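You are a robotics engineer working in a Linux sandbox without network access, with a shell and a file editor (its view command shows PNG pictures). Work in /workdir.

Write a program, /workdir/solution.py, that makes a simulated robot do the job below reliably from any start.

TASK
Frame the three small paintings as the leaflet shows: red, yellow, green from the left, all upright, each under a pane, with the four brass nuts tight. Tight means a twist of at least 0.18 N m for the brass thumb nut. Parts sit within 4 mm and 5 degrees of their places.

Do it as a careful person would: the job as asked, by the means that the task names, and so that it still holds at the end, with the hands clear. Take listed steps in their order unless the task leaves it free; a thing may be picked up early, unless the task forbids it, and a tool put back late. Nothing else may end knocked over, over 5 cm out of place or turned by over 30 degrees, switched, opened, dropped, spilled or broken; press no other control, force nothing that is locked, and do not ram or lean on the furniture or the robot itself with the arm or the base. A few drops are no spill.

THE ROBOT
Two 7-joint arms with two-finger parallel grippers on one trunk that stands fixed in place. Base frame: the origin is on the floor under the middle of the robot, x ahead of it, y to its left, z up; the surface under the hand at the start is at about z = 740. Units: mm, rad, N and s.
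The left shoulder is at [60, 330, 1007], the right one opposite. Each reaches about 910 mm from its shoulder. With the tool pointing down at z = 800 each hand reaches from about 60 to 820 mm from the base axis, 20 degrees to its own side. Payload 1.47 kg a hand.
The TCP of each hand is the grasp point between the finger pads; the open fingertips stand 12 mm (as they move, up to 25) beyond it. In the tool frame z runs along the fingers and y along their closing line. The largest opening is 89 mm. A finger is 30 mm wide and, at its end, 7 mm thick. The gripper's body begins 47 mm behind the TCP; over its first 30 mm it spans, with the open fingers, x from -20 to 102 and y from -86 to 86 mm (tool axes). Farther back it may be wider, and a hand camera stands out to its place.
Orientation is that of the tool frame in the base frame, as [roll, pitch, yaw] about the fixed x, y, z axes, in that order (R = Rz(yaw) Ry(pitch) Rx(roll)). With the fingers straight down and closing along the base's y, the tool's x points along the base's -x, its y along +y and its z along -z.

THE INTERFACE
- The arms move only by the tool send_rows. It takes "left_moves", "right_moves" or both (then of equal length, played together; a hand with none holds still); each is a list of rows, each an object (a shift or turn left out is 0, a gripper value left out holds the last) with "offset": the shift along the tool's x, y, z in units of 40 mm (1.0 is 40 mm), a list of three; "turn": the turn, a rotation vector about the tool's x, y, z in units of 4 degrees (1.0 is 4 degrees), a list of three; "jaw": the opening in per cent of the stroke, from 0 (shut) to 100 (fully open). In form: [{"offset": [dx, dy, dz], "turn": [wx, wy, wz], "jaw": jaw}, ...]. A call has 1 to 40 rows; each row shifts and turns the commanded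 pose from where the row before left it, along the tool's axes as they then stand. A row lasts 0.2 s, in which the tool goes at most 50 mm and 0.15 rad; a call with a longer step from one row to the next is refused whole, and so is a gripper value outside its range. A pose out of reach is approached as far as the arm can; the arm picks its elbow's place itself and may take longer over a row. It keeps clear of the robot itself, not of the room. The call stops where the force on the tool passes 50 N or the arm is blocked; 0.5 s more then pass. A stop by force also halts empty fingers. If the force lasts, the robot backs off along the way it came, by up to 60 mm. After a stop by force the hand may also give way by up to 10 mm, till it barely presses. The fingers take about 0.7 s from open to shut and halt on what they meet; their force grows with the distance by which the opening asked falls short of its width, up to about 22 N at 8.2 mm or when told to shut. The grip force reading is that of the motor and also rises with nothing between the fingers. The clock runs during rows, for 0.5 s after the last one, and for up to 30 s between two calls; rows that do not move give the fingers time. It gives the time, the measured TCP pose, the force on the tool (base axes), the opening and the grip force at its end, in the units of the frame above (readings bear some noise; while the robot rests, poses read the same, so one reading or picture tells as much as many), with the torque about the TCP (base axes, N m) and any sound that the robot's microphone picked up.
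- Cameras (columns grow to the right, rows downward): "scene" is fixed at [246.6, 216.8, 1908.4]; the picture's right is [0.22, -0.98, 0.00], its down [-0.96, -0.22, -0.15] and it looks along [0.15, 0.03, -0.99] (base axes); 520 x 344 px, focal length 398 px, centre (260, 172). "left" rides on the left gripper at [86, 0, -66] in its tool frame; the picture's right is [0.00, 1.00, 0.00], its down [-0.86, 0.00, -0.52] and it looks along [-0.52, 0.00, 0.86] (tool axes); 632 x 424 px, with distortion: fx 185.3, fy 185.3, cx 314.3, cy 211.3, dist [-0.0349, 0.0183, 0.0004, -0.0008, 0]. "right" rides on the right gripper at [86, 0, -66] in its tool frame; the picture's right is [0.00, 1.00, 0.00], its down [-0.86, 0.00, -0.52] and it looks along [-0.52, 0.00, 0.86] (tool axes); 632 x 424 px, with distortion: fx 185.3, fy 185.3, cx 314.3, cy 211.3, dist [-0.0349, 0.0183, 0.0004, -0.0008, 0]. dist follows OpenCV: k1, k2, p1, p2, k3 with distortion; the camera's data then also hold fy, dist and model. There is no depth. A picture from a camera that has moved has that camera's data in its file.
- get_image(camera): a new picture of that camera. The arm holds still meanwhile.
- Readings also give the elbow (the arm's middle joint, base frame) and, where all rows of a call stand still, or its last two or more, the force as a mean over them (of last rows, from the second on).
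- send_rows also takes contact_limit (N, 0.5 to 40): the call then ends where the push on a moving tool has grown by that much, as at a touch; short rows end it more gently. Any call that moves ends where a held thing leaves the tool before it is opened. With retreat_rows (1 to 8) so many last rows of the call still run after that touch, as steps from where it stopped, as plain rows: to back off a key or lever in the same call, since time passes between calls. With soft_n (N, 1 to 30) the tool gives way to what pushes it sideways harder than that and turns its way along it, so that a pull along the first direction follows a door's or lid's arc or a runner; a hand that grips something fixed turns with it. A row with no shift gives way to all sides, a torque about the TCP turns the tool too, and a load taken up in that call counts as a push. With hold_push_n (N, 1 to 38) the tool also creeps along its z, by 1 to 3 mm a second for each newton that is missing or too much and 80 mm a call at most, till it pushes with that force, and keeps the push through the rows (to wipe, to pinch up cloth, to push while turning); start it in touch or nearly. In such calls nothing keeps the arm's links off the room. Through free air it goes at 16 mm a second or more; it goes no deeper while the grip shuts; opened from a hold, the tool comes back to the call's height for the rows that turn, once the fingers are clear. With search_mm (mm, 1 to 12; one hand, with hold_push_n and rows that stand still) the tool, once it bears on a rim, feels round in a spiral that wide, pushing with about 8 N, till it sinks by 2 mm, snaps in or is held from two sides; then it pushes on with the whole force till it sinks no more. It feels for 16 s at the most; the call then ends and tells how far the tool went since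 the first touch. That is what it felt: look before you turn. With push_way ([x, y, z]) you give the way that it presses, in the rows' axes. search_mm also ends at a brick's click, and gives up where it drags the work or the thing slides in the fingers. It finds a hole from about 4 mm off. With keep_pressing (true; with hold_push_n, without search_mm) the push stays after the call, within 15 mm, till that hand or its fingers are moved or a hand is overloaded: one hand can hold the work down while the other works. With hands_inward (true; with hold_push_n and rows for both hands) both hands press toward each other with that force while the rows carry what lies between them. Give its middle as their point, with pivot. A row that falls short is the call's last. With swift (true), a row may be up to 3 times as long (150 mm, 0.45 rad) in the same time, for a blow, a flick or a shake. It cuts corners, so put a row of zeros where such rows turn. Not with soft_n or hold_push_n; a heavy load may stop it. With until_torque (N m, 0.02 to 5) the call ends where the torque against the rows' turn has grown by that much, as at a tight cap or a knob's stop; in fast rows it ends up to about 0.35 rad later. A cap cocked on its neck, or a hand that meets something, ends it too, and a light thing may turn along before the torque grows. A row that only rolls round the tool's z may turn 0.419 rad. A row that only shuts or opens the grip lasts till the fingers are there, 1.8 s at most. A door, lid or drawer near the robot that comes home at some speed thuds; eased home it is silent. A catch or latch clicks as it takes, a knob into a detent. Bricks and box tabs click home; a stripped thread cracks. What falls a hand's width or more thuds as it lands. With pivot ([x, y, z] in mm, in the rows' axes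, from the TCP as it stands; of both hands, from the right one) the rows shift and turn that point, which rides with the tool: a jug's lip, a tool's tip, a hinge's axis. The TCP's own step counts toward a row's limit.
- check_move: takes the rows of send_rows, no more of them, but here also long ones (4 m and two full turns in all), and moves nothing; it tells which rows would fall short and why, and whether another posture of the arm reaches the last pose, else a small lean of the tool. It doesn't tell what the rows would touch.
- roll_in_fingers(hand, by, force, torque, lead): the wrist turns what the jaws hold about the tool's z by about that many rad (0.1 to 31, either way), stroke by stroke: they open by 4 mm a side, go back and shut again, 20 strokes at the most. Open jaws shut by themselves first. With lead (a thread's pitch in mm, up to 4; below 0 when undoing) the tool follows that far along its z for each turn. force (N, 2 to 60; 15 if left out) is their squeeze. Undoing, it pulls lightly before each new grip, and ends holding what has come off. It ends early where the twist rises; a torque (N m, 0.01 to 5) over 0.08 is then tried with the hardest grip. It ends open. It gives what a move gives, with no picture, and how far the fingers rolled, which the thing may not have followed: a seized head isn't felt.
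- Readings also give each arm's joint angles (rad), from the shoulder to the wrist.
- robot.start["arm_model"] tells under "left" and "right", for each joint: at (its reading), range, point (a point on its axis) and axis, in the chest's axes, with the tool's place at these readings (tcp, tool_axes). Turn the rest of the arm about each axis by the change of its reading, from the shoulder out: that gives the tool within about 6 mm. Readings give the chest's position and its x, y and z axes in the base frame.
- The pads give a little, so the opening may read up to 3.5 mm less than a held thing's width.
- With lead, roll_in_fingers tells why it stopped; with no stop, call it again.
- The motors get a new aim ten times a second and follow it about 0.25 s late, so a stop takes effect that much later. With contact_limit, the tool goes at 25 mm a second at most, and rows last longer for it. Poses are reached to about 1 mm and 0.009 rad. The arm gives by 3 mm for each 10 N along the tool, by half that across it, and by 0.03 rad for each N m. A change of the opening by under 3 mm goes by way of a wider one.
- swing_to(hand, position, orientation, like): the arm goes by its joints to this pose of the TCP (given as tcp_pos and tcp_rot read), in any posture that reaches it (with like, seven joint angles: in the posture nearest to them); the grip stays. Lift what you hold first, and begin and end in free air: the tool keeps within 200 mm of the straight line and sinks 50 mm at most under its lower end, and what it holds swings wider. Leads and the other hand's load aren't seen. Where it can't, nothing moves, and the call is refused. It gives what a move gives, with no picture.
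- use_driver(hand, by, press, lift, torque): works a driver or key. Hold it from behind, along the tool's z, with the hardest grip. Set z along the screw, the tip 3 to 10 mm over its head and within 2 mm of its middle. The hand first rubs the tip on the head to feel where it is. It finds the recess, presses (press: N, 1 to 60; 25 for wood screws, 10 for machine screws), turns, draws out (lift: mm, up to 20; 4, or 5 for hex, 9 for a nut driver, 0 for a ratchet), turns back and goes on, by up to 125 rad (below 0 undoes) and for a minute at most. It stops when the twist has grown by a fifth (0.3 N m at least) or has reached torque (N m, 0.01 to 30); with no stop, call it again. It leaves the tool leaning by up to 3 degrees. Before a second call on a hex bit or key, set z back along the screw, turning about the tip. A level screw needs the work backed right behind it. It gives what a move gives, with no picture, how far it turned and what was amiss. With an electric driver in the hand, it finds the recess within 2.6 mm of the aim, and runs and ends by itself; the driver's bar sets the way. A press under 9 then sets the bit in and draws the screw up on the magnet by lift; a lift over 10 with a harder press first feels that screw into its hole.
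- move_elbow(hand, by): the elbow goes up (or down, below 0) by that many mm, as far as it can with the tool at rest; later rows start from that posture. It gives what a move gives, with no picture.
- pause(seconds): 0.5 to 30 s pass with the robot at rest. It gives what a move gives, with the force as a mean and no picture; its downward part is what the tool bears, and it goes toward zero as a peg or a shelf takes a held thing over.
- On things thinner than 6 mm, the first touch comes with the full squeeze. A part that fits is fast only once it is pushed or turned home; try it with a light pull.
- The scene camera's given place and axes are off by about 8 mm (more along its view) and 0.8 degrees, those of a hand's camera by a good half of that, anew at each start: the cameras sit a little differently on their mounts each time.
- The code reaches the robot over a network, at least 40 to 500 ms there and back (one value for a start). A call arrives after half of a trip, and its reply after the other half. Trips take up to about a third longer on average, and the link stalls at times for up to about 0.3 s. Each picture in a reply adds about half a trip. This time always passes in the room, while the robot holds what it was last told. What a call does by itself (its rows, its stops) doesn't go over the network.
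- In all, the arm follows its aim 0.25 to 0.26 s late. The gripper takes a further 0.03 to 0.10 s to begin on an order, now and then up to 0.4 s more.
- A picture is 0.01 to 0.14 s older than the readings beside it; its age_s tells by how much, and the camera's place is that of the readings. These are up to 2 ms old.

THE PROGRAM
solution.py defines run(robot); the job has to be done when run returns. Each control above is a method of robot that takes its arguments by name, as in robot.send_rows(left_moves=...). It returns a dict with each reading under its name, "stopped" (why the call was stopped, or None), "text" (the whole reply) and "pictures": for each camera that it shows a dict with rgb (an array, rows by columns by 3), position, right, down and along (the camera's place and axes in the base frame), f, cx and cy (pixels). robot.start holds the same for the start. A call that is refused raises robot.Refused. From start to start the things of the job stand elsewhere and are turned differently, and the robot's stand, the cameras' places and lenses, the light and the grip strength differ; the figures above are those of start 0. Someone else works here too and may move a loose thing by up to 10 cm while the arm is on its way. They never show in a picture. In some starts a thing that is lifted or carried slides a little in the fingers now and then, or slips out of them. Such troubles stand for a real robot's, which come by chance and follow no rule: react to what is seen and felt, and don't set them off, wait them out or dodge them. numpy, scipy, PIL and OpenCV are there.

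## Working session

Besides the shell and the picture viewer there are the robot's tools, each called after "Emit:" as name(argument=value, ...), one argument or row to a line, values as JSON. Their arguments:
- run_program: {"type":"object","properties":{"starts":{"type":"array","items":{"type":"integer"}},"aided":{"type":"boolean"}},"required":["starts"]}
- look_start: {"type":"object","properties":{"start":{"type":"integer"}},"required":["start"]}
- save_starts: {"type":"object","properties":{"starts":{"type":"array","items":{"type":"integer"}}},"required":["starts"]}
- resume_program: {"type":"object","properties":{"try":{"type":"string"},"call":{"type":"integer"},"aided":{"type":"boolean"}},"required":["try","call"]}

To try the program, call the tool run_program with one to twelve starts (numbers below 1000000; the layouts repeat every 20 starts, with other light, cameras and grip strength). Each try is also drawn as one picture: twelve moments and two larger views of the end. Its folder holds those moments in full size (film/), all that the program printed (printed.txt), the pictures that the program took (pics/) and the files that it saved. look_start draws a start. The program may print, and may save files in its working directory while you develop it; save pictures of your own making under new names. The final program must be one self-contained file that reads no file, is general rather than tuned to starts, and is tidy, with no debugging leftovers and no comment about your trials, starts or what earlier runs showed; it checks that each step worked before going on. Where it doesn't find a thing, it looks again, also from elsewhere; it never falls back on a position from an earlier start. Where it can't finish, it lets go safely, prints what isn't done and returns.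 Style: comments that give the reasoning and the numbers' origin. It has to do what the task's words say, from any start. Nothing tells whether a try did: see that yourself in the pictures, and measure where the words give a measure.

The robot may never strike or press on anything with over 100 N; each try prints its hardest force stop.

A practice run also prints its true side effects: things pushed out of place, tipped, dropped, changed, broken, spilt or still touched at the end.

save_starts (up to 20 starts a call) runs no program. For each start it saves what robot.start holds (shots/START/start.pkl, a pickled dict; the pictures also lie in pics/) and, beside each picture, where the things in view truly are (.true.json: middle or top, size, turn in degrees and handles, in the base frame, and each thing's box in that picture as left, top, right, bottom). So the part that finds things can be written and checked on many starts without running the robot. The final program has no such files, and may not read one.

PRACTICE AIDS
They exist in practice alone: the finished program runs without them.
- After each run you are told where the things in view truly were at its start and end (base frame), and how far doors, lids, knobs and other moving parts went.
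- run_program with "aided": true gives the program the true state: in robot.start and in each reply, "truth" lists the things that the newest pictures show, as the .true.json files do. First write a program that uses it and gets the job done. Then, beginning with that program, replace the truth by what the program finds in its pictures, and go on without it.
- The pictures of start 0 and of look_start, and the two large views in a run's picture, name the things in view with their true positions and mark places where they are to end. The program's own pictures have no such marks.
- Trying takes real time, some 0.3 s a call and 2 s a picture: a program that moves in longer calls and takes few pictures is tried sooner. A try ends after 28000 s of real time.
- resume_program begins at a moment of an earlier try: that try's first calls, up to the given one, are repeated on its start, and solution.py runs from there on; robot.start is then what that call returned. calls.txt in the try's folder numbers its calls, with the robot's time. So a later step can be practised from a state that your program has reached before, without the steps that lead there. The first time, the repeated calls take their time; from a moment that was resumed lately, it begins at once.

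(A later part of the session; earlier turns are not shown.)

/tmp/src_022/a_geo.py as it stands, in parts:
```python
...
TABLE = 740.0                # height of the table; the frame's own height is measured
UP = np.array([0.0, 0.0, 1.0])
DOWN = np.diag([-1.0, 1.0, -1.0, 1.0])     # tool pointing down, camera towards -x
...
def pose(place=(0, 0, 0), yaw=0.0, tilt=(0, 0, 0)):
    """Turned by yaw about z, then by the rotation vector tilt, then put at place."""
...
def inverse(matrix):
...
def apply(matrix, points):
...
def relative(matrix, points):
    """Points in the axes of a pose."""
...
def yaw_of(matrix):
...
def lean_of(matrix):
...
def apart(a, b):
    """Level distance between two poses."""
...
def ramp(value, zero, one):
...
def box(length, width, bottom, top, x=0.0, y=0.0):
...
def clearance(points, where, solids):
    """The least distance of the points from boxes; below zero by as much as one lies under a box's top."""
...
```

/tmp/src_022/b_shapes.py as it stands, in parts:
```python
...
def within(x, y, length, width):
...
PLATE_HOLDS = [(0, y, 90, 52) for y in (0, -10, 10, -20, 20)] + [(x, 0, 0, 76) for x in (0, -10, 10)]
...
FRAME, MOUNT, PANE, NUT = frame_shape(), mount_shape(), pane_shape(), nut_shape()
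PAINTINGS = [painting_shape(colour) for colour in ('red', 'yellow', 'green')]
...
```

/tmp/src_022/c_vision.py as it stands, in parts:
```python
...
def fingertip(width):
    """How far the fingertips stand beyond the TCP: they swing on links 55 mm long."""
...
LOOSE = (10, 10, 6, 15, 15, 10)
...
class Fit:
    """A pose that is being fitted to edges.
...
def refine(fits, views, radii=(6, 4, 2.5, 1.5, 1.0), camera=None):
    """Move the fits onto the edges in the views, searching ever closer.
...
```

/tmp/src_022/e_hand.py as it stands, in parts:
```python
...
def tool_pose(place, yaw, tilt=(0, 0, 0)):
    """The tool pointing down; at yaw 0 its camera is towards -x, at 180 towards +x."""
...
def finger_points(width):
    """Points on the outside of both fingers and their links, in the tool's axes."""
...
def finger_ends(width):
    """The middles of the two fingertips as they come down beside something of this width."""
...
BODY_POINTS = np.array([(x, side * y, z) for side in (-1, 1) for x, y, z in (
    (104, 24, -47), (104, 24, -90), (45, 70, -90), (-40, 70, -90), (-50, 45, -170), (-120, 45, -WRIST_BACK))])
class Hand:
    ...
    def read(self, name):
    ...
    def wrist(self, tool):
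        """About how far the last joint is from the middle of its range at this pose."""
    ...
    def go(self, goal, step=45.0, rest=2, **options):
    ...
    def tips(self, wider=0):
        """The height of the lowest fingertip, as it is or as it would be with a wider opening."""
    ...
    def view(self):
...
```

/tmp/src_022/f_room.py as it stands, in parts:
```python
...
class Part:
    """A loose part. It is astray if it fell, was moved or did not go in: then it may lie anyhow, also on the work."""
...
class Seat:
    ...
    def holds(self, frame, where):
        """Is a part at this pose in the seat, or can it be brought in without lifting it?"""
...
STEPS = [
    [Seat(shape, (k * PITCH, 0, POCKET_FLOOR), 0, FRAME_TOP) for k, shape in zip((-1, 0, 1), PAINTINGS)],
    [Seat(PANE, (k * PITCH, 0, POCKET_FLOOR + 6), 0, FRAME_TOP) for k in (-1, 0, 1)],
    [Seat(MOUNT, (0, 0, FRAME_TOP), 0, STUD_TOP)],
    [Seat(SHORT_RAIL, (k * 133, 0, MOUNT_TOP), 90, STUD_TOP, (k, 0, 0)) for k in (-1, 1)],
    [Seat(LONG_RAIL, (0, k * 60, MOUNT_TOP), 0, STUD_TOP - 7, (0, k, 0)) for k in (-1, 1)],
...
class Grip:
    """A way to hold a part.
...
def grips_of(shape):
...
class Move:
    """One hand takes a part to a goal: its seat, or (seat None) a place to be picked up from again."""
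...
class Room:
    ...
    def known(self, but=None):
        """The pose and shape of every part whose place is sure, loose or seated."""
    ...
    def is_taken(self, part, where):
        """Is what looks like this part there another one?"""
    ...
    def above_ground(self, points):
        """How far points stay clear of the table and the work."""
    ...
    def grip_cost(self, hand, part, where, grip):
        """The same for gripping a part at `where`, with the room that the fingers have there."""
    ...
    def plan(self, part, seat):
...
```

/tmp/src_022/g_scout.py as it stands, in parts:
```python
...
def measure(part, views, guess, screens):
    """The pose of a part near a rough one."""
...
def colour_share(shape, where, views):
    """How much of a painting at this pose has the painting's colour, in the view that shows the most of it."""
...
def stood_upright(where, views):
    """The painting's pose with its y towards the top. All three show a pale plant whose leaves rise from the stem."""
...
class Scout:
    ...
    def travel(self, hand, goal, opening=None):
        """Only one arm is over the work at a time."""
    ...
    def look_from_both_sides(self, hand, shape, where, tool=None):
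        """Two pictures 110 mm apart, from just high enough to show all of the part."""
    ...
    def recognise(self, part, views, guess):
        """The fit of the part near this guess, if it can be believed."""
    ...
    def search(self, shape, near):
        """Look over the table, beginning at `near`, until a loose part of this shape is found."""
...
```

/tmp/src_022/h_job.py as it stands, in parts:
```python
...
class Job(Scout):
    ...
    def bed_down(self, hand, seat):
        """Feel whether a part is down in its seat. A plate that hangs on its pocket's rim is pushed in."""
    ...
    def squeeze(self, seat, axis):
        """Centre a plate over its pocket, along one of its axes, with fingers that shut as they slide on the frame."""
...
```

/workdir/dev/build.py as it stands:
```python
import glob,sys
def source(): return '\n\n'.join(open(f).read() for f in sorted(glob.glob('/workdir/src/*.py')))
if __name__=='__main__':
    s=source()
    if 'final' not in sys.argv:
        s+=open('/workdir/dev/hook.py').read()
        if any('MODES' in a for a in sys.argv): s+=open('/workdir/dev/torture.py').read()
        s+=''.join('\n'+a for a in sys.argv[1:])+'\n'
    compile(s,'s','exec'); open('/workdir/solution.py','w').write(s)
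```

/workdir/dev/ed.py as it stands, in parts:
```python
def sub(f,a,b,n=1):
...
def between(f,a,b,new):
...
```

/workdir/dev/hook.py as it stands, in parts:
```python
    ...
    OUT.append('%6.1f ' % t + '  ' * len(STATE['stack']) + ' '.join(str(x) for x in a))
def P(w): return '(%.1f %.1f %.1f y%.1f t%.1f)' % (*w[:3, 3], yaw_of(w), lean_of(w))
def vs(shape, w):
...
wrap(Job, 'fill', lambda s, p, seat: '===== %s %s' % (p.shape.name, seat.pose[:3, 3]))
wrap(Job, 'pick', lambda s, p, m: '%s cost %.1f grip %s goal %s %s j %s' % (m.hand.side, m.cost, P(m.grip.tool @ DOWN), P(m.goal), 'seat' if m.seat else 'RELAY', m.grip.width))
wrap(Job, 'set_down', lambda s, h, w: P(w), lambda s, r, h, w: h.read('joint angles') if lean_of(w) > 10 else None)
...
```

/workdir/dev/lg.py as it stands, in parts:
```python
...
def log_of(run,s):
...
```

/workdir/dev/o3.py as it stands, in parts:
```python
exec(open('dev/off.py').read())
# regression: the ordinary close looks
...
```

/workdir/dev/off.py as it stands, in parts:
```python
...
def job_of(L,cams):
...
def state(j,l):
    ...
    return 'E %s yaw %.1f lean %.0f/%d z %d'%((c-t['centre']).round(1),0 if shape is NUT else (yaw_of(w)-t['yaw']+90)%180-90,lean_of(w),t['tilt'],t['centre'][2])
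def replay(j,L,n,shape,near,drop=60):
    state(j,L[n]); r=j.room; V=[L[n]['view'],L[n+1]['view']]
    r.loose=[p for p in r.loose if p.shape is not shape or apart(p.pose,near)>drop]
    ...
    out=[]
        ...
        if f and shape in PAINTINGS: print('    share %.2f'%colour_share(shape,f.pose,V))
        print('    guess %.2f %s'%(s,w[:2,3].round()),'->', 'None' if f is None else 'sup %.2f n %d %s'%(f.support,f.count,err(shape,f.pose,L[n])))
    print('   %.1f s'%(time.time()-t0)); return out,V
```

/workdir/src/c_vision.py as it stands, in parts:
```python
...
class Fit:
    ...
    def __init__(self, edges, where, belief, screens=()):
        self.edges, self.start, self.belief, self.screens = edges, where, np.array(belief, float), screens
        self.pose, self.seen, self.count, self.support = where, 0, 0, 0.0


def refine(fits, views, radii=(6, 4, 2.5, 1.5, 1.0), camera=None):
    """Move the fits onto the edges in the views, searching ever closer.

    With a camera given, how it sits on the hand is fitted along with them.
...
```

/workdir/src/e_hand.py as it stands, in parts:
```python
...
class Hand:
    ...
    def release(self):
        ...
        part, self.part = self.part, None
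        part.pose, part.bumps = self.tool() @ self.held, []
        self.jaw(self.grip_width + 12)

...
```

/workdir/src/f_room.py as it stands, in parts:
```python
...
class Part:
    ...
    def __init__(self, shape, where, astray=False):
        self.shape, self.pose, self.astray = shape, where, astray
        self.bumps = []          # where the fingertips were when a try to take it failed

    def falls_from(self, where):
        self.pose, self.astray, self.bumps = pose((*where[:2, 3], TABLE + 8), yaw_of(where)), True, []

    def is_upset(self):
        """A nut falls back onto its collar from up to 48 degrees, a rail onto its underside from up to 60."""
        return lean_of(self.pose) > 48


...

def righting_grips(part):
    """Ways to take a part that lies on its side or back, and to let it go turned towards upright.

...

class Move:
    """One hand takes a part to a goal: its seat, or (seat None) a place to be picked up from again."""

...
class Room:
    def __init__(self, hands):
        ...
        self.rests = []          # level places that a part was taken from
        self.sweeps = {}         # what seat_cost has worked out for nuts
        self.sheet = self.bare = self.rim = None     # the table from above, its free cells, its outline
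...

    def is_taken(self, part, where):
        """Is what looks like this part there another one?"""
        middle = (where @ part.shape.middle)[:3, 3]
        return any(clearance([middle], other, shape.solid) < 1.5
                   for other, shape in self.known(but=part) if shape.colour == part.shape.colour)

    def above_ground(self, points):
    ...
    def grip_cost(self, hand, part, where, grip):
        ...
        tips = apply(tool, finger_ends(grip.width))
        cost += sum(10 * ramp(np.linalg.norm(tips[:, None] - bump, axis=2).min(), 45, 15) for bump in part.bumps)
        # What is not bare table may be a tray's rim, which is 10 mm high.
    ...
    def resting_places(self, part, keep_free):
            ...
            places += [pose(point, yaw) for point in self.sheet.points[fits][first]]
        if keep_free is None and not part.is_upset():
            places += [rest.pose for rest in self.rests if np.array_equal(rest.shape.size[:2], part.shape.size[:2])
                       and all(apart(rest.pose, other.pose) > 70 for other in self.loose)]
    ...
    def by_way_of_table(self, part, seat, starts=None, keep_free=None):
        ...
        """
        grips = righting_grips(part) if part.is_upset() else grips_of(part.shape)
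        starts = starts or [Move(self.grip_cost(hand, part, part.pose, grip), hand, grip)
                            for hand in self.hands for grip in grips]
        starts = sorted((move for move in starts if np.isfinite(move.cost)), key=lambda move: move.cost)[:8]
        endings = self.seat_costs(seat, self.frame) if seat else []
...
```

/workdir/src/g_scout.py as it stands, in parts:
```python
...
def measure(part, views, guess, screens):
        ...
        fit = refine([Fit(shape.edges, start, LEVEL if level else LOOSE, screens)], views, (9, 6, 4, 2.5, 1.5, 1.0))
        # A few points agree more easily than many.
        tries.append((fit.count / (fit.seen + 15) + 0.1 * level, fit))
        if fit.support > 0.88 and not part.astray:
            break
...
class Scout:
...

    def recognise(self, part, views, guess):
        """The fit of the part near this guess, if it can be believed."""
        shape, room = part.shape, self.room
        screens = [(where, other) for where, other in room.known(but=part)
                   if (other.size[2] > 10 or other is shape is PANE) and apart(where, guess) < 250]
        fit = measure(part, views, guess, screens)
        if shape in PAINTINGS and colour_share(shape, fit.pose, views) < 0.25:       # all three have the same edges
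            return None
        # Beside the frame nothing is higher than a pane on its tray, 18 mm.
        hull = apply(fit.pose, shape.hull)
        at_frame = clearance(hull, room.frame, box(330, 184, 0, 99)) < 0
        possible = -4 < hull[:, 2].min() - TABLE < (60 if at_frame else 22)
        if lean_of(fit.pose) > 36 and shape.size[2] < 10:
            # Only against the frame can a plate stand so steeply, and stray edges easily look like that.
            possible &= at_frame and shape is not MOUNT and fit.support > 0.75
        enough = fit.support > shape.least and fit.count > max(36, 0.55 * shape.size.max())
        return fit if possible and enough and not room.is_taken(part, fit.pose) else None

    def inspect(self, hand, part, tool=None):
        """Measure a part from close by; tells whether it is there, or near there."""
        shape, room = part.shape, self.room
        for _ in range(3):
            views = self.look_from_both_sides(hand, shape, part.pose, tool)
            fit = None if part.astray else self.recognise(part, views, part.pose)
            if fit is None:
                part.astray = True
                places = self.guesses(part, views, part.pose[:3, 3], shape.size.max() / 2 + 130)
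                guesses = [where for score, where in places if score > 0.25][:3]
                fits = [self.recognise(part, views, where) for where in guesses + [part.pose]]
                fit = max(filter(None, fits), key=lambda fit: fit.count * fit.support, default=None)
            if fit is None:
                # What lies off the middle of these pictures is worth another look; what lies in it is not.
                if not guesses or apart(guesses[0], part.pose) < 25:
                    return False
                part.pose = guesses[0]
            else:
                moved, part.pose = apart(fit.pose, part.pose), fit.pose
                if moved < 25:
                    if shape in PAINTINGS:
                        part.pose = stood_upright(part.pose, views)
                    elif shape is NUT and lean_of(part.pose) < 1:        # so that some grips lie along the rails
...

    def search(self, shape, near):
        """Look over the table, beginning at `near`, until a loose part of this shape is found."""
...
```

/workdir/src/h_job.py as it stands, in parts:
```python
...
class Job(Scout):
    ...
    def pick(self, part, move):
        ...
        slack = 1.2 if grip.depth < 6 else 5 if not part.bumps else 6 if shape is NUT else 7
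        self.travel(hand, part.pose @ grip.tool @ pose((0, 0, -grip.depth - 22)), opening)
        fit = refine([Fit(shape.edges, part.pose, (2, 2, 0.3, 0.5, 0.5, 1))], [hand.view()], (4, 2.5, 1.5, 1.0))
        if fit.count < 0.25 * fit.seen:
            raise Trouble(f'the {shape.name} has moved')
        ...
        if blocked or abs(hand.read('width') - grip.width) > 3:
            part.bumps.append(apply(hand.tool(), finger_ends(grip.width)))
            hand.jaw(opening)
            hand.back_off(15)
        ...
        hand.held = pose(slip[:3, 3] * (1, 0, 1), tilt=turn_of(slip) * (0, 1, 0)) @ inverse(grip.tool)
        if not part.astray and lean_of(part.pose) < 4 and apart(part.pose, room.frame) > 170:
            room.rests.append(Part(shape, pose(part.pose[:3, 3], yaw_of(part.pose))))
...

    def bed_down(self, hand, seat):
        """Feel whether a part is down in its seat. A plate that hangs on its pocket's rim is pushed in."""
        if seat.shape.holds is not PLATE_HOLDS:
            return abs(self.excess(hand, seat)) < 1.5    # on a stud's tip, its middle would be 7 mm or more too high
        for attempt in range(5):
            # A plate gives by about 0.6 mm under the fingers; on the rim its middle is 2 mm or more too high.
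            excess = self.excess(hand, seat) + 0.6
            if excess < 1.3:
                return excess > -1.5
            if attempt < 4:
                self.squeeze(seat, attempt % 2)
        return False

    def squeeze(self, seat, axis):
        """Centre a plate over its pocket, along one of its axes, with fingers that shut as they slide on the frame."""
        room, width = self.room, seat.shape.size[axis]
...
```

```bash
cd /workdir && cat > /tmp/e1.py <<'EOF'
exec(open('dev/ed.py').read())
# --- bumps are recorded before the try, cleared by a hold
sub(F,'''        self.bumps = []          # where the fingertips were when a try to take it failed

    def falls_from(self, where):
        self.pose, self.astray, self.bumps = pose((*where[:2, 3], TABLE + 8), yaw_of(where)), True, []

    def is_upset(self):
        """A nut falls back onto its collar from up to 48 degrees, a rail onto its underside from up to 60."""
        return lean_of(self.pose) > 48
''','''        self.bumps = []          # where the fingertips were to go in the tries to take it that failed

    def falls_from(self, where):
        self.pose, self.astray = pose((*where[:2, 3], TABLE + 8), yaw_of(where)), True

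    def is_upset(self):
        """A nut falls back onto its collar from up to 48 degrees; a plate is too low to be met at a steep lean."""
        return lean_of(self.pose) > (25 if self.shape.holds is PLATE_HOLDS else 48)

    def grips(self):
        """The ways to take it as it lies."""
        usual = [] if self.is_upset() else grips_of(self.shape)
        if self.shape.holds is PLATE_HOLDS and lean_of(self.pose) > 10:
            return usual + sloping_grips(self)
        return usual or righting_grips(self)
''')
sub(E,'''        part.pose, part.bumps = self.tool() @ self.held, []
''','''        part.pose = self.tool() @ self.held
''')
between(F,'''def righting_grips(part):''','''class Move:''','''def grip_to_turn(shape, tool, width, depth, cost, turned):
    """A grip with which the part is let go turned so, as soon as it or a fingertip touches the ground."""
    lowest = apply(turned, np.vstack([shape.hull, apply(tool, finger_points(width))]))[:, 2].min()
    return Grip(tool, width, depth, cost, laid=pose(-lowest * UP) @ turned)


def sloping_grips(part):
    """Ways to take a plate that leans on something, with the tool about upright and the pads across its slope.

    It is let go with the tool leaning up to 20 degrees the other way, and falls flat.
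    """
    shape, depth, grips = part.shape, 8, []
    for side in range(0, 360, 90):
        width, length = shape.size[:2] if side % 180 else shape.size[1::-1]
        rise, cant, level, _ = (part.pose @ pose(yaw=side))[2]
        if rise < 0.7 * abs(cant):
            continue
        for along, lean, yaw in itertools.product((0, -0.15, 0.15, -0.3, 0.3), (0, -10, 10, -20, 20), (0, 180)):
            slope = np.degrees(np.arctan2(rise, level)) + lean
            axes = pose(shape.size[2] * UP, side) @ pose((along * length, 0, 0), tilt=(0, slope, 0))
            tool = axes @ tool_pose((fingertip(width) - depth) * UP, yaw)
            cost = lean_of(part.pose @ axes) / 4 + 5 * abs(along)
            turned = pose(yaw=side) @ pose(tilt=(0, min(slope, 20), 0)) @ inverse(axes)
            grips.append(grip_to_turn(shape, tool, width, depth, cost, pose(-turned[:3, 3]) @ turned))
    return grips


def righting_grips(part):
    """Ways to take a nut or rail that lies on its side or back, and to let it go turned towards upright.

    Over the table the tool can lean 25 degrees with its camera down, 50 with it up, and 42 sideways.
    That rights a part from its side, and brings a nut from its back onto its side.
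    """
    shape, on_back = part.shape, lean_of(part.pose) > 135
    upper_side = np.degrees(np.arctan2(part.pose[2, 1], part.pose[2, 0]))
    # Each way is: the tool's yaw, lean and offset along its x, the width held, and the turn before letting go.
    if shape is NUT:
        # It is held near the fingers' lower corner, which then stays clear of the ground. Where
        # there is no room to lean, it is first carried into the open as it lies.
        ways = [(0, -25, 9, 26, 75)] if on_back else [(0, -22, 9, 26, 68), (180, 40, -9, 26, 62)]
        yaws = [0] if on_back else range(0, 360, 90)
        ways += [(yaw, 0, x, 14 if yaw % 180 else 26, 0) for yaw in yaws for x in (-9, 9)]
        sides, past, depth = (range(0, 360, 15), 3.5, 15) if on_back else ([upper_side], 7, 19)
    else:
        ways = [(yaw, 0, x, 14, 42) for yaw in (-90, 90) for x in (0, -20, 20)]
        sides, past, depth = [90 * np.sign(upper_side)], shape.depth - 12, shape.depth
    grips = []
    for side, (yaw, lean, x, width, turn) in itertools.product(sides, ways):
        # These axes have z upwards as the part lies, and y along the line that it is to be turned about.
        lying = pose((shape.size[2] / 2 + (shape is NUT)) * UP, side) @ pose(tilt=(0, 180 if on_back else 90, 0))
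        tool = lying @ pose(yaw=yaw) @ pose(tilt=(0, lean, 0)) @ tool_pose((x, 0, fingertip(width) - past), 0)
        turned = pose(yaw=side) @ pose(tilt=(0, turn, 0)) @ inverse(lying)
        grips.append(grip_to_turn(shape, tool, width, depth, 0 if turn else 12, turned))
    return grips


''')
sub(F,'''        grips = righting_grips(part) if part.is_upset() else grips_of(part.shape)
        starts = starts or [Move(self.grip_cost(hand, part, part.pose, grip), hand, grip)
                            for hand in self.hands for grip in grips]
''','''        starts = starts or [Move(self.grip_cost(hand, part, part.pose, grip), hand, grip)
                            for grip in part.grips() for hand in self.hands]
''')
sub(F,'''        if keep_free is None and not part.is_upset():
''','''        if keep_free is None and lean_of(part.pose) < 10:
''')
sub(F,'''        self.sweeps = {} ''','''        self.vacant = []         # seats that have been felt to be empty since a part was last picked up
        self.sweeps = {} ''')
sub(F,'''    def is_taken(self, part, where):
        """Is what looks like this part there another one?"""
        middle = (where @ part.shape.middle)[:3, 3]
        return any(clearance([middle], other, shape.solid) < 1.5
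                   for other, shape in self.known(but=part) if shape.colour == part.shape.colour)
''','''    def screens(self, part, where):
        """What may hide the edges of a part that lies there, or be taken for them."""
        screens = [(other, shape) for other, shape in self.known(but=part)
                   if (shape.size[2] > 10 or shape is part.shape is PANE) and apart(other, where) < 250]
        beside_frame = not within(*relative(self.frame, where[:3, 3])[:2], *FRAME.size[:2])
        return screens + [(self.frame, FRAME)] * beside_frame

    def can_lie(self, part, where):
        """Not in the air, not inside the work, not in a seat that is empty, and not where its like is known to be."""
        hull, middle = apply(where, part.shape.hull), apply(where @ part.shape.middle, [(0, 0, 0)])
        # Away from the frame nothing is higher than a pane on its tray, 18 mm.
        return (-4 < hull[:, 2].min() - TABLE < (60 if self.at_frame(hull) else 22)
                and (part.shape is NUT or self.above_ground(middle) > 0)
                and not any(seat.shape is part.shape and seat.holds(self.frame, where) for seat in self.vacant)
                and not any(clearance(middle, other, shape.solid) < 1.5
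                            for other, shape in self.known(but=part) if shape.colour == part.shape.colour))

    def at_frame(self, points):
        """Is one of the points over the frame, or within 20 mm of it?"""
        return clearance(points, self.frame, box(330, 184, -9, 99)) < 0
''')
sub(C,'''        self.pose, self.seen, self.count, self.support = where, 0, 0, 0.0
''','''        self.pose, self.seen, self.count, self.support = where, 0, 0, 0.0

    def merit(self):
        """The support, marked down where it rests on few points: those agree more easily than many."""
        return self.count / (self.seen + 15)
''')
sub(G,'''        # A few points agree more easily than many.
        tries.append((fit.count / (fit.seen + 15) + 0.1 * level, fit))
''','''        tries.append((fit.merit() + 0.1 * level, fit))
''')
between(G,'''    def recognise(self''','''    def search(self, shape, near)''','''    def recognise(self, part, views, guess):
        """The fit of the part near this guess, if it can be believed."""
        shape, room = part.shape, self.room
        fit = measure(part, views, guess, room.screens(part, guess))
        if shape in PAINTINGS and colour_share(shape, fit.pose, views) < 0.25:       # all three have the same edges
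            return None
        if lean_of(fit.pose) > 36 and shape.size[2] < 10:
            # Only against the frame can a plate stand so steeply, and stray edges easily look like that.
            if shape is MOUNT or fit.support < 0.75 or not room.at_frame(apply(fit.pose, shape.hull)):
                return None
        enough = fit.support > shape.least and fit.count > max(36, 0.55 * shape.size.max())
        return fit if enough and room.can_lie(part, fit.pose) else None

    def inspect(self, hand, part, tool=None):
        """Measure a part from close by; tells whether it is there, or near there."""
        shape, room, views, gone_round = part.shape, self.room, [], False
        for _ in range(4):
            views = views[-2:] + self.look_from_both_sides(hand, shape, part.pose, tool)
            fit, tool = None if part.astray else self.recognise(part, views, part.pose), None
            if fit is None:
                part.astray = True
                places = self.guesses(part, views, part.pose[:3, 3], shape.size.max() / 2 + 130)
                guesses = [where for score, where in places if score > 0.25][:3]
                fits = [self.recognise(part, views, where) for where in guesses + [part.pose]]
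                fit = max(filter(None, fits), key=Fit.merit, default=None)
            if fit is not None:
                moved, part.pose = apart(fit.pose, part.pose), fit.pose
                if moved < 25:
                    if shape in PAINTINGS:
                        part.pose = stood_upright(part.pose, views)
                    elif shape is NUT and lean_of(part.pose) < 1:        # so that some grips lie along the rails
                        part.pose = pose(part.pose[:3, 3], yaw_of(room.frame))
                    return True
            elif guesses and apart(guesses[0], part.pose) > 25:          # off the middle of these pictures
                part.pose = guesses[0]
            elif gone_round or not room.at_frame(apply(part.pose, shape.hull)):
                break
            else:
                # The frame or a pane in it may have been in the way; a quarter turn round, it is not.
                gone_round, tool = True, views[-1].tool @ pose(yaw=np.copysign(90, hand.wrist(views[-1].tool)))
        return False

''')
sub(H,'''        self.travel(hand, part.pose @ grip.tool @ pose((0, 0, -grip.depth - 22)), opening)
        fit = refine([Fit(shape.edges, part.pose, (2, 2, 0.3, 0.5, 0.5, 1))], [hand.view()], (4, 2.5, 1.5, 1.0))
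        if fit.count''','''        part.bumps.append(apply(part.pose @ grip.tool, finger_ends(grip.width)))     # until this try has worked
        self.travel(hand, part.pose @ grip.tool @ pose((0, 0, -grip.depth - 22)), opening)
        fit = Fit(shape.edges, part.pose, (2, 2, 0.3, 0.5, 0.5, 1), room.screens(part, part.pose))
        refine([fit], [hand.view()], (4, 2.5, 1.5, 1.0))
        if fit.count''')
sub(H,'''            part.bumps.append(apply(hand.tool(), finger_ends(grip.width)))
''','')
sub(H,'''        if not part.astray and lean_of(part.pose) < 4 and''','''        part.bumps, room.vacant = [], []
        if not part.astray and lean_of(part.pose) < 4 and''')
between(H,'''    def bed_down(self''','''    def squeeze(self''','''    def bed_down(self, hand, seat):
        """Feel whether a part is down in its seat. A plate that hangs on its pocket's rim is pushed in."""
        # A plate gives by about 0.6 mm under the fingers, and on the rim its middle is 2 mm or more too high.
        # On a stud's tip, the middle of the mount or a rail would be 7 mm or more too high.
        is_plate = seat.shape.holds is PLATE_HOLDS
        for attempt in range(5):
            excess = self.excess(hand, seat) + 0.6 * is_plate
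            if excess < 1.3 or not is_plate or attempt == 4:
                break
            self.squeeze(seat, attempt % 2)
        if excess < -1.5:
            self.room.vacant.append(seat)
        return -1.5 <= excess < (1.3 if is_plate else 1.5)

''')
EOF
python /tmp/e1.py && python dev/build.py && grep -n "is_taken" -r src dev/*.py | head; awk 'length>120' src/*.py
```

```text
(no output)
```

```bash
cd /workdir && cat > /tmp/e2.py <<'EOF'
exec(open('dev/ed.py').read())
sub(F,'''            turned = pose(yaw=side) @ pose(tilt=(0, min(slope, 20), 0)) @ inverse(axes)
            grips.append(grip_to_turn(shape, tool, width, depth, cost, pose(-turned[:3, 3]) @ turned))
''','''            grips.append(grip_to_turn(shape, tool, width, depth, cost, pose(tilt=min(0, 20 - slope) * axes[:3, 1])))
''')
EOF
python /tmp/e2.py; cat > dev/p1.py <<'EOF'
exec(open('dev/off.py').read())
def P(w): return '(%.1f %.1f %.1f y%.1f t%.1f)' % (*w[:3, 3], yaw_of(w), lean_of(w))
def show(r,p,m):
    if not m.hand: print('   NO PLAN'); return
    tool=p.pose@m.grip.tool; t2=m.goal@m.grip.tool
    print('   ',m.hand.side,'cost %.1f'%m.cost,'w',m.grip.width,'d',m.grip.depth,'tool',P(tool@DOWN),'ground %.1f'%r.above_ground(apply(tool,m.grip.shut)),'-> part',P(m.goal),'tool',P(t2@DOWN),'body z %.0f'%apply(t2,BODY_POINTS)[:,2].min(),'seat' if m.seat else 'relay')
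if __name__=='__main__':
  for s,n,sh in ((25,19,PAINTINGS[0]),(39,16,PAINTINGS[0]),(39,26,PAINTINGS[2])):
    L,cams=log_of('022',s); j=job_of(L,cams); r=j.room
    state(j,L[n]); p=next(q for q in r.loose if q.shape is sh)
    out,V=replay(j,L,n,sh,p.pose); f=max(filter(None,out),key=Fit.merit)
    p=Part(sh,stood_upright(f.pose,V),True); r.loose.append(p); seat=next(x for x in STEPS[0] if x.shape is sh)
    for k in range(4):
        t0=time.time(); m=r.plan(p,seat); show(r,p,m)
        if m.hand: p.bumps.append(apply(p.pose@m.grip.tool,finger_ends(m.grip.width)))
    print(time.time()-t0)
EOF
python dev/p1.py
```

```text
    share 0.81
    guess 0.73 [698.  52.] -> sup 1.00 n 144 E [-0.5 -0.2  0.5] yaw 0.4 lean 30/30 z 761
    share 0.81
    guess 0.00 [695.  54.] -> sup 1.00 n 144 E [-0.5 -0.2  0.5] yaw 0.4 lean 30/30 z 761
   5.8 s
    left cost 6.5 w 52.0 d 8 tool (707.0 46.2 773.2 y148.4 t10.0) ground 6.7 -> part (456.0 30.0 752.8 y-120.0 t19.6) tool (462.6 26.2 768.7 y150.0 t20.0) body z 840 relay
    left cost 16.5 w 52.0 d 8 tool (707.0 46.2 773.2 y148.4 t10.0) ground 6.7 -> part (456.0 30.0 752.8 y-120.0 t19.6) tool (462.6 26.2 768.7 y150.0 t20.0) body z 840 relay
    left cost 26.5 w 52.0 d 8 tool (707.0 46.2 773.2 y148.4 t10.0) ground 6.7 -> part (456.0 30.0 752.8 y-120.0 t19.6) tool (462.6 26.2 768.7 y150.0 t20.0) body z 840 relay
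    left cost 36.5 w 52.0 d 8 tool (707.0 46.2 773.2 y148.4 t10.0) ground 6.7 -> part (456.0 30.0 752.8 y-120.0 t19.6) tool (462.6 26.2 768.7 y150.0 t20.0) body z 840 relay
0.9046223163604736
    share 0.82
    guess 0.50 [529. 156.] -> sup 1.00 n 144 E [ 0.8 -0.2  0.2] yaw -0.1 lean 34/33 z 757
    share 0.82
    guess 0.41 [544. 155.] -> sup 1.00 n 144 E [ 0.8 -0.2  0.3] yaw -0.2 lean 34/33 z 757
    share 0.82
    guess 0.00 [541. 159.] -> sup 1.00 n 144 E [ 0.8 -0.2  0.2] yaw -0.2 lean 34/33 z 757
   7.9 s
    right cost 1.5 w 76.0 d 8 tool (527.7 155.7 764.7 y173.8 t0.1) ground 7.3 -> part (470.0 118.0 748.7 y90.0 t13.9) tool (470.0 112.2 761.5 y-90.0 t20.0) body z 770 relay
    left cost 11.5 w 76.0 d 8 tool (527.7 155.7 764.7 y173.8 t0.1) ground 7.3 -> part (456.0 120.0 748.7 y-60.0 t13.9) tool (453.1 125.0 761.5 y120.0 t20.0) body z 770 relay
    left cost 21.5 w 76.0 d 8 tool (527.7 155.7 764.7 y173.8 t0.1) ground 7.3 -> part (456.0 120.0 748.7 y-60.0 t13.9) tool (453.1 125.0 761.5 y120.0 t20.0) body z 770 relay
    left cost 31.5 w 76.0 d 8 tool (527.7 155.7 764.7 y173.8 t0.1) ground 7.3 -> part (456.0 120.0 748.7 y-60.0 t13.9) tool (453.1 125.0 761.5 y120.0 t20.0) body z 770 relay
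1.1200449466705322
    share 0.76
    guess 0.71 [577. -12.] -> sup 1.00 n 144 E [-0.3 -0.2 -0.2] yaw -0.6 lean 42/42 z 760
    share 0.76
    guess 0.00 [582.  -7.] -> sup 1.00 n 144 E [-0.3 -0.2 -0.2] yaw -0.6 lean 42/42 z 760
   6.5 s
    left cost 3.1 w 76.0 d 8 tool (574.8 -24.9 761.1 y86.3 t0.2) ground 3.5 -> part (456.0 112.0 752.8 y30.0 t21.5) tool (467.7 118.8 761.5 y-150.0 t20.0) body z 832 relay
    left cost 8.5 w 76.0 d 8 tool (576.2 -1.5 781.7 y86.3 t0.2) ground -0.0 -> part (456.0 112.0 749.5 y30.0 t21.5) tool (442.6 104.2 769.7 y-150.0 t20.0) body z 841 relay
    left cost 17.7 w 76.0 d 8 tool (574.8 -24.9 761.1 y86.3 t0.2) ground 3.5 -> part (456.0 112.0 752.8 y30.0 t21.5) tool (467.7 118.8 761.5 y-150.0 t20.0) body z 832 relay
    left cost 23.1 w 76.0 d 8 tool (576.2 -1.5 781.7 y86.3 t0.2) ground -0.0 -> part (456.0 112.0 749.5 y30.0 t21.5) tool (442.6 104.2 769.7 y-150.0 t20.0) body z 841 relay
1.1599538326263428
```

```bash
cd /workdir && python - <<'EOF'
exec(open('dev/ed.py').read())
sub(F,"cost += sum(10 * ramp(np.linalg.norm(tips[:, None] - bump, axis=2).min(), 45, 15) for bump in part.bumps)","cost += sum(12 * ramp(np.linalg.norm(tips[:, None] - bump, axis=2).min(), 45, 0) for bump in part.bumps)")
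s=open('dev/off.py').read()
s=s.replace("def replay(j,L,n,shape,near,drop=60):\n    state(j,L[n]); r=j.room; V=[L[n]['view'],L[n+1]['view']]","def replay(j,L,n,shape,near,drop=60,more=()):\n    state(j,L[n]); r=j.room; V=[L[k]['view'] for k in (n,n+1,*more)]").replace("'sup %.2f n %d %s'%(f.support,f.count,","'sup %.2f n %d merit %.2f %s'%(f.support,f.count,f.merit(),")
open('dev/off.py','w').write(s)
EOF
cat > dev/p2.py <<'EOF'
exec(open('dev/off.py').read())
s=int(sys.argv[1]); sh={35:PANE,36:NUT}[s]
L,cams=log_of('022',s); j=job_of(L,cams)
def aim(n): return (L[n]['tool'][:3,3]+L[n+1]['tool'][:3,3])/2, yaw_of(L[n]['tool']@DOWN)
lo,hi=map(int,sys.argv[2:4]); n=lo; last=None
while n<hi:
    a,b=L[n],L[n+1]
    if a['stack'][-1]==b['stack'][-1]=='inspect':
        m,y=aim(n); near=pose(m-pose(yaw=y)[:3,:3]@(39 if sh is NUT else 33,0,0))
        ts=[t for t in a['truth'] if SH.get(t['name']) is sh and np.linalg.norm(near[:2,3]-t['centre'][:2])<130]
        print('#',n,'aim',near[:2,3].round(),'yaw %.0f'%y,[(t['centre'],t['tilt']) for t in ts])
        if ts:
            replay(j,L,n,sh,near)
            if last: print('  joint with',last); replay(j,L,n,sh,near,more=(last,last+1))
            last=n
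        n+=1
    n+=1
EOF
(python dev/p2.py 35 50 56; python dev/p2.py 35 77 92) > /tmp/p35.txt & python dev/p2.py 36 76 84 > /tmp/p36.txt; wait; cut -c1-150 /tmp/p35.txt /tmp/p36.txt
```

```text
# 50 aim [524. 244.] yaw 88 [([568.0, 151.0, 767.0], 0), ([575.0, 322.0, 762.0], 0), ([570.0, 158.0, 762.0], 0)]
    guess 0.36 [577. 242.] -> None
    guess 0.31 [589. 298.] -> None
    guess 0.26 [569. 286.] -> None
    guess 0.00 [524. 244.] -> None
   14.2 s
# 52 aim [577. 240.] yaw 177 [([568.0, 151.0, 767.0], 0), ([575.0, 322.0, 762.0], 0), ([570.0, 158.0, 762.0], 0)]
    guess 0.55 [568. 153.] -> sup 1.00 n 69 merit 0.82 E [-0.5 -0.2 -0.1] yaw -0.9 lean 0/0 z 767
    guess 0.46 [556. 135.] -> sup 1.00 n 69 merit 0.82 E [-0.6 -0.2 -0.2] yaw -0.8 lean 0/0 z 767
    guess 0.44 [574. 194.] -> None
    guess 0.00 [577. 240.] -> None
   14.6 s
  joint with 50
    guess 0.55 [568. 153.] -> sup 1.00 n 69 merit 0.82 E [-0.5 -0.2 -0.1] yaw -0.9 lean 0/0 z 767
    guess 0.46 [556. 135.] -> None
    guess 0.44 [574. 194.] -> None
    guess 0.00 [577. 240.] -> None
   24.3 s
# 54 aim [573. 150.] yaw 178 [([568.0, 151.0, 767.0], 0), ([570.0, 158.0, 762.0], 0)]
    guess 0.53 [570. 244.] -> sup 0.68 n 67 merit 0.59 E [ 3.9 80.5 -1.1] yaw -0.4 lean 3/0 z 762
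    guess 0.39 [569. 151.] -> None
    guess 0.37 [552. 139.] -> None
    guess 0.00 [573. 150.] -> None
   14.8 s
  joint with 52
    guess 0.55 [570. 244.] -> None
    guess 0.51 [558. 145.] -> sup 0.94 n 101 merit 0.83 E [-0.1 -0.2 -0.2] yaw -0.8 lean 0/0 z 767
    guess 0.45 [569. 171.] -> sup 0.63 n 57 merit 0.54 E [ 0.5  9.5 11.5] yaw 88.5 lean 18/0 z 767
    guess 0.00 [573. 150.] -> None
   28.3 s
# 77 aim [575. 153.] yaw 179 [([568.0, 151.0, 767.0], 0), ([570.0, 158.0, 762.0], 0)]
    guess 0.58 [569. 245.] -> sup 0.72 n 71 merit 0.62 E [ 4.1 80.4 -0.9] yaw -0.2 lean 3/0 z 762
    guess 0.41 [563. 147.] -> None
    guess 0.29 [584. 165.] -> None
    guess 0.00 [575. 153.] -> None
   17.0 s
# 79 aim [580. 239.] yaw 179 [([568.0, 151.0, 767.0], 0), ([575.0, 322.0, 762.0], 0), ([570.0, 158.0, 762.0], 0)]
    guess 0.62 [569. 242.] -> None
    guess 0.50 [568. 154.] -> sup 1.00 n 69 merit 0.82 E [-0.1 -0.2 -0.2] yaw -0.8 lean 0/0 z 767
    guess 0.40 [557. 136.] -> sup 1.00 n 69 merit 0.82 E [-0.4 -0.2 -0.3] yaw -0.7 lean 0/0 z 767
    guess 0.00 [580. 239.] -> None
   16.7 s
  joint with 77
    guess 0.72 [569. 242.] -> None
    guess 0.52 [568. 154.] -> sup 0.96 n 97 merit 0.84 E [-0.3 -0.4 -0.4] yaw -0.6 lean 0/0 z 767
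    guess 0.44 [551. 142.] -> sup 0.96 n 97 merit 0.84 E [-0.3 -0.4 -0.5] yaw -0.6 lean 0/0 z 767
    guess 0.00 [580. 239.] -> None
   29.3 s
# 81 aim [571. 150.] yaw 179 [([568.0, 151.0, 767.0], 0), ([570.0, 158.0, 762.0], 0)]
    guess 0.57 [569. 245.] -> sup 0.67 n 67 merit 0.58 E [ 4.  80.5 -1. ] yaw -0.3 lean 3/0 z 762
    guess 0.41 [559. 144.] -> None
    guess 0.34 [574. 156.] -> None
    guess 0.00 [571. 150.] -> None
   17.2 s
  joint with 79
    guess 0.73 [569. 242.] -> None
    guess 0.52 [568. 153.] -> sup 0.97 n 104 merit 0.85 E [ 0.  -0.2 -0.2] yaw -0.7 lean 0/0 z 767
    guess 0.45 [551. 141.] -> sup 0.96 n 104 merit 0.85 E [-0.  -0.2 -0.2] yaw -0.6 lean 0/0 z 767
    guess 0.00 [571. 150.] -> None
   27.4 s
# 83 aim [560. 134.] yaw 179 [([568.0, 151.0, 767.0], 0), ([570.0, 158.0, 762.0], 0)]
    guess 0.59 [570. 245.] -> sup 0.73 n 74 merit 0.63 E [ 3.6 80.2 -1.4] yaw -0.6 lean 2/0 z 762
    guess 0.39 [569. 152.] -> None
    guess 0.38 [552. 140.] -> None
    guess 0.00 [560. 134.] -> None
   16.8 s
  joint with 81
    guess 0.70 [570. 245.] -> sup 0.66 n 135 merit 0.61 E [ 3.5 80.5 -1.6] yaw -0.5 lean 2/0 z 762
    guess 0.49 [558. 143.] -> sup 0.93 n 77 merit 0.79 E [ 0.7 -0.2 -0.3] yaw -0.9 lean 2/0 z 767
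    guess 0.42 [579. 160.] -> None
    guess 0.00 [560. 134.] -> None
   26.6 s
# 85 aim [578. 238.] yaw 178 [([568.0, 151.0, 767.0], 0), ([575.0, 322.0, 762.0], 0), ([570.0, 158.0, 762.0], 0)]
    guess 0.54 [568. 153.] -> sup 1.00 n 69 merit 0.82 E [-0.4 -0.4 -0.1] yaw -0.7 lean 0/0 z 767
    guess 0.51 [572. 238.] -> None
    guess 0.44 [551. 142.] -> sup 1.00 n 69 merit 0.82 E [-0.5 -0.4 -0.2] yaw -0.7 lean 0/0 z 767
    guess 0.00 [578. 238.] -> None
   15.7 s
  joint with 83
    guess 0.61 [569. 241.] -> None
    guess 0.54 [568. 153.] -> sup 0.94 n 103 merit 0.83 E [-0.3 -0.4 -0.1] yaw -0.6 lean 0/0 z 767
    guess 0.51 [551. 142.] -> sup 0.94 n 103 merit 0.83 E [-0.3 -0.4 -0.1] yaw -0.6 lean 0/0 z 767
    guess 0.00 [578. 238.] -> None
   24.6 s
# 87 aim [575. 241.] yaw 178 [([568.0, 151.0, 767.0], 0), ([575.0, 322.0, 762.0], 0), ([570.0, 158.0, 762.0], 0)]
    guess 0.57 [569. 242.] -> None
    guess 0.49 [569. 152.] -> sup 1.00 n 68 merit 0.82 E [-0.7 -0.4 -0.6] yaw -0.6 lean 0/0 z 767
    guess 0.46 [551. 142.] -> sup 1.00 n 68 merit 0.82 E [-0.7 -0.4 -0.7] yaw -0.7 lean 0/0 z 767
    guess 0.00 [575. 241.] -> None
   14.6 s
  joint with 85
    guess 0.72 [569. 242.] -> None
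    guess 0.56 [551. 142.] -> sup 1.00 n 138 merit 0.90 E [-0.8 -0.5 -0.5] yaw -0.6 lean 0/0 z 767
    guess 0.53 [575. 194.] -> None
    guess 0.00 [575. 241.] -> None
   25.1 s
# 89 aim [576. 242.] yaw 179 [([568.0, 151.0, 767.0], 0), ([575.0, 322.0, 762.0], 0), ([570.0, 158.0, 762.0], 0)]
    guess 0.50 [572. 239.] -> None
    guess 0.48 [569. 153.] -> sup 1.00 n 69 merit 0.82 E [-0.2 -0.2 -0.1] yaw -0.7 lean 0/0 z 767
    guess 0.41 [557. 134.] -> sup 1.00 n 69 merit 0.82 E [-0.3 -0.2 -0.1] yaw -0.6 lean 0/0 z 767
    guess 0.00 [576. 242.] -> None
   14.1 s
  joint with 87
    guess 0.71 [569. 242.] -> None
    guess 0.56 [557. 135.] -> sup 1.00 n 138 merit 0.90 E [-0.6 -0.3 -0.4] yaw -0.6 lean 0/0 z 767
    guess 0.54 [569. 171.] -> sup 0.77 n 65 merit 0.66 E [-7.8  4.3 10.5] yaw 88.6 lean 9/0 z 762
    guess 0.00 [576. 242.] -> None
   25.1 s
# 91 aim [575. 240.] yaw 178 [([568.0, 151.0, 767.0], 0), ([575.0, 322.0, 762.0], 0), ([570.0, 158.0, 762.0], 0)]
    guess 0.52 [568. 153.] -> sup 1.00 n 69 merit 0.82 E [-0.3 -0.1 -0.2] yaw -0.8 lean 0/0 z 767
    guess 0.48 [569. 242.] -> None
    guess 0.42 [551. 143.] -> sup 1.00 n 69 merit 0.82 E [-0.4 -0.1 -0.3] yaw -0.8 lean 0/0 z 767
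    guess 0.00 [575. 240.] -> None
   15.4 s
  joint with 89
    guess 0.63 [569. 242.] -> None
    guess 0.55 [563. 144.] -> sup 1.00 n 138 merit 0.90 E [-0.3 -0.2 -0.2] yaw -0.7 lean 0/0 z 767
    guess 0.52 [551. 125.] -> None
    guess 0.00 [575. 240.] -> None
   28.6 s
# 76 aim [491.  24.] yaw -65 [([490.0, 26.0, 752.0], 51)]
    guess 0.92 [488.  27.] -> None
    guess 0.54 [471.  28.] -> None
    guess 0.00 [491.  24.] -> None
   19.3 s
# 79 aim [494.  26.] yaw 90 [([490.0, 26.0, 752.0], 51)]
    guess 1.29 [489.  25.] -> sup 0.89 n 75 merit 0.76 E [-0.4  0.4 -0.3] yaw 0.0 lean 51/51 z 752
    guess 0.84 [504.  15.] -> None
    guess 0.69 [476.  13.] -> None
    guess 0.00 [494.  26.] -> sup 0.89 n 74 merit 0.76 E [-0.4  0.4 -0.3] yaw 0.0 lean 52/51 z 752
   27.5 s
  joint with 76
    guess 1.29 [489.  25.] -> sup 0.75 n 110 merit 0.68 E [-0.3  0.3  0. ] yaw 0.0 lean 51/51 z 752
    guess 0.86 [503.  18.] -> None
    guess 0.69 [476.  13.] -> None
    guess 0.00 [494.  26.] -> sup 0.74 n 111 merit 0.67 E [-0.2  0.3 -0.1] yaw 0.0 lean 51/51 z 752
   52.1 s
# 81 aim [490.  24.] yaw -67 [([490.0, 26.0, 752.0], 51)]
    guess 0.91 [487.  26.] -> None
    guess 0.55 [472.  28.] -> None
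    guess 0.33 [620. -17.] -> None
    guess 0.00 [490.  24.] -> None
   29.8 s
  joint with 79
    guess 1.29 [490.  25.] -> sup 0.73 n 101 merit 0.66 E [-0.3  0.3  0.2] yaw 0.0 lean 52/51 z 752
    guess 0.84 [503.  14.] -> None
    guess 0.69 [476.  13.] -> None
    guess 0.00 [490.  24.] -> sup 0.72 n 104 merit 0.65 E [-0.4  0.2  0.2] yaw 0.0 lean 50/51 z 752
   58.3 s
```

```bash
cd /workdir && cat > /tmp/q.py <<'EOF'
exec(open('dev/off.py').read())
L,cams=log_of('022',36); j=job_of(L,cams); n=76; state(j,L[n]); r=j.room
near=pose((488,27,745)); r.loose=[p for p in r.loose if p.shape is not NUT or apart(p.pose,near)>60]
part=Part(NUT,near,True); V=[L[n]['view'],L[n+1]['view']]
g=j.guesses(part,V,near[:3,3],143)[0][1]; print(g[:3,3])
sc=r.screens(part,g); print([s.name for _,s in sc])
f=measure(part,V,g,sc); print(desc(f),f.seen,err(NUT,f.pose,L[n]))
V2=[L[79]['view'],L[80]['view']]; t=measure(part,V2,g,sc); f2=refine([Fit(NUT.edges,t.pose,LOOSE,sc)],V,(2.5,1.5,1)); print(desc(f2),f2.seen)
sheet([draw(v,[f2],6,crop=(500,400)) for v in V+V2],2)
EOF
python /tmp/q.py
```

```text
[487.5  26.5 742. ]
['short rail', 'short rail', 'long rail', 'long rail', 'nut', 'frame back']
[485.61  32.05 752.06] yaw 1.55 tilt [65.5  48.62] sup 0.60 n 21 35.0 E [-0.3  0.5  1.1] yaw 0.0 lean 82/51 z 752
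[487.78  31.37 747.92] yaw -10.09 tilt [47.59 19.27] sup 0.54 n 35 65.0
```

View /workdir/view/t.png

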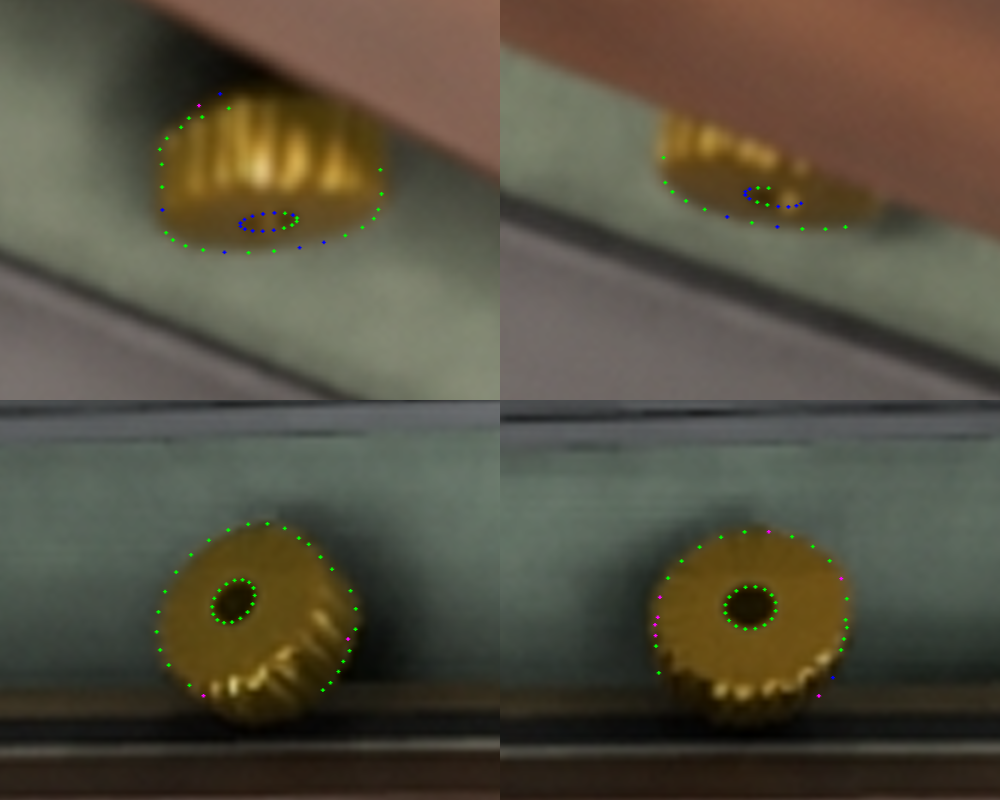

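```bash
cd /workdir && nproc && free -g | head -2 && export OMP_NUM_THREADS=1 OPENBLAS_NUM_THREADS=1 && (timeout 550 python dev/o3.py 022/20 022/21 022/22 022/24 > /tmp/o3a.txt 2>&1 & timeout 550 python dev/o3.py 022/27 022/33 018/3 018/10 > /tmp/o3b.txt 2>&1 & timeout 550 python dev/mock.py 018 3 10 11 > /tmp/mock.txt 2>&1 & wait); cut -c1-200 /tmp/o3a.txt /tmp/o3b.txt; grep -v "  pick" /tmp/mock.txt | tail
```

```text
2
               total        used        free      shared  buff/cache   available
Mem:               3           0           3           0           0           3
painting 13 [0.96 1.   1.   1.  ] [138.4 144.  144.  144. ] [0.38 0.47 0.52 0.9 ]
pane 14 [0.71 0.76 0.8  0.93] [ 69.05  80.5   91.   112.9 ] [0.3  0.48 0.58 0.78]
mount 6 [0.99 1.   1.   1.  ] [436. 447. 462. 462.] [0.52 0.61 0.63 0.96]
rail 16 [0.77 0.8  0.83 0.96] [188.   201.75 229.   403.75] [0.29 0.4  0.65 0.94]
nut 21 [0.71 0.78 0.8  0.88] [68. 75. 77. 84.] [0.32 0.39 0.6  1.  ]
10 96 nut start off 12 [442.0, -336.0, 747.0] 0 None | unscreened 0.39 36 E [ -9.4   6.8 -18.7] yaw 0.0 lean 23/0 z 747
painting 15 [1. 1. 1. 1.] [144. 144. 144. 144.] [0.1  0.29 0.52 0.79]
pane 20 [0.78 0.81 0.9  0.99] [ 77.9  91.5  99.5 122.2] [0.36 0.43 0.54 1.08]
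mount 4 [1. 1. 1. 1.] [377.5 407.5 441.  462. ] [0.43 0.44 0.5  0.82]
rail 19 [0.81 0.82 0.85 0.94] [191.5 205.  223.  409.1] [0.26 0.36 0.46 0.98]
nut 28 [0.7  0.77 0.82 0.85] [67.35 73.   78.   82.  ] [0.38 0.42 0.59 0.98]
== 3 15
15 filled 68 s
== 10 15
15 filled 98 s
== 11 15
15 filled 57 s
[('brass', 120), ('brass', 16), ('bore', 32), ('brass', 120), ('brass', 16), ('bore', 32), ('brass', 120), ('brass', 16), ('bore', 32), ('brass', 120), ('brass', 16), ('bore', 32)]
```

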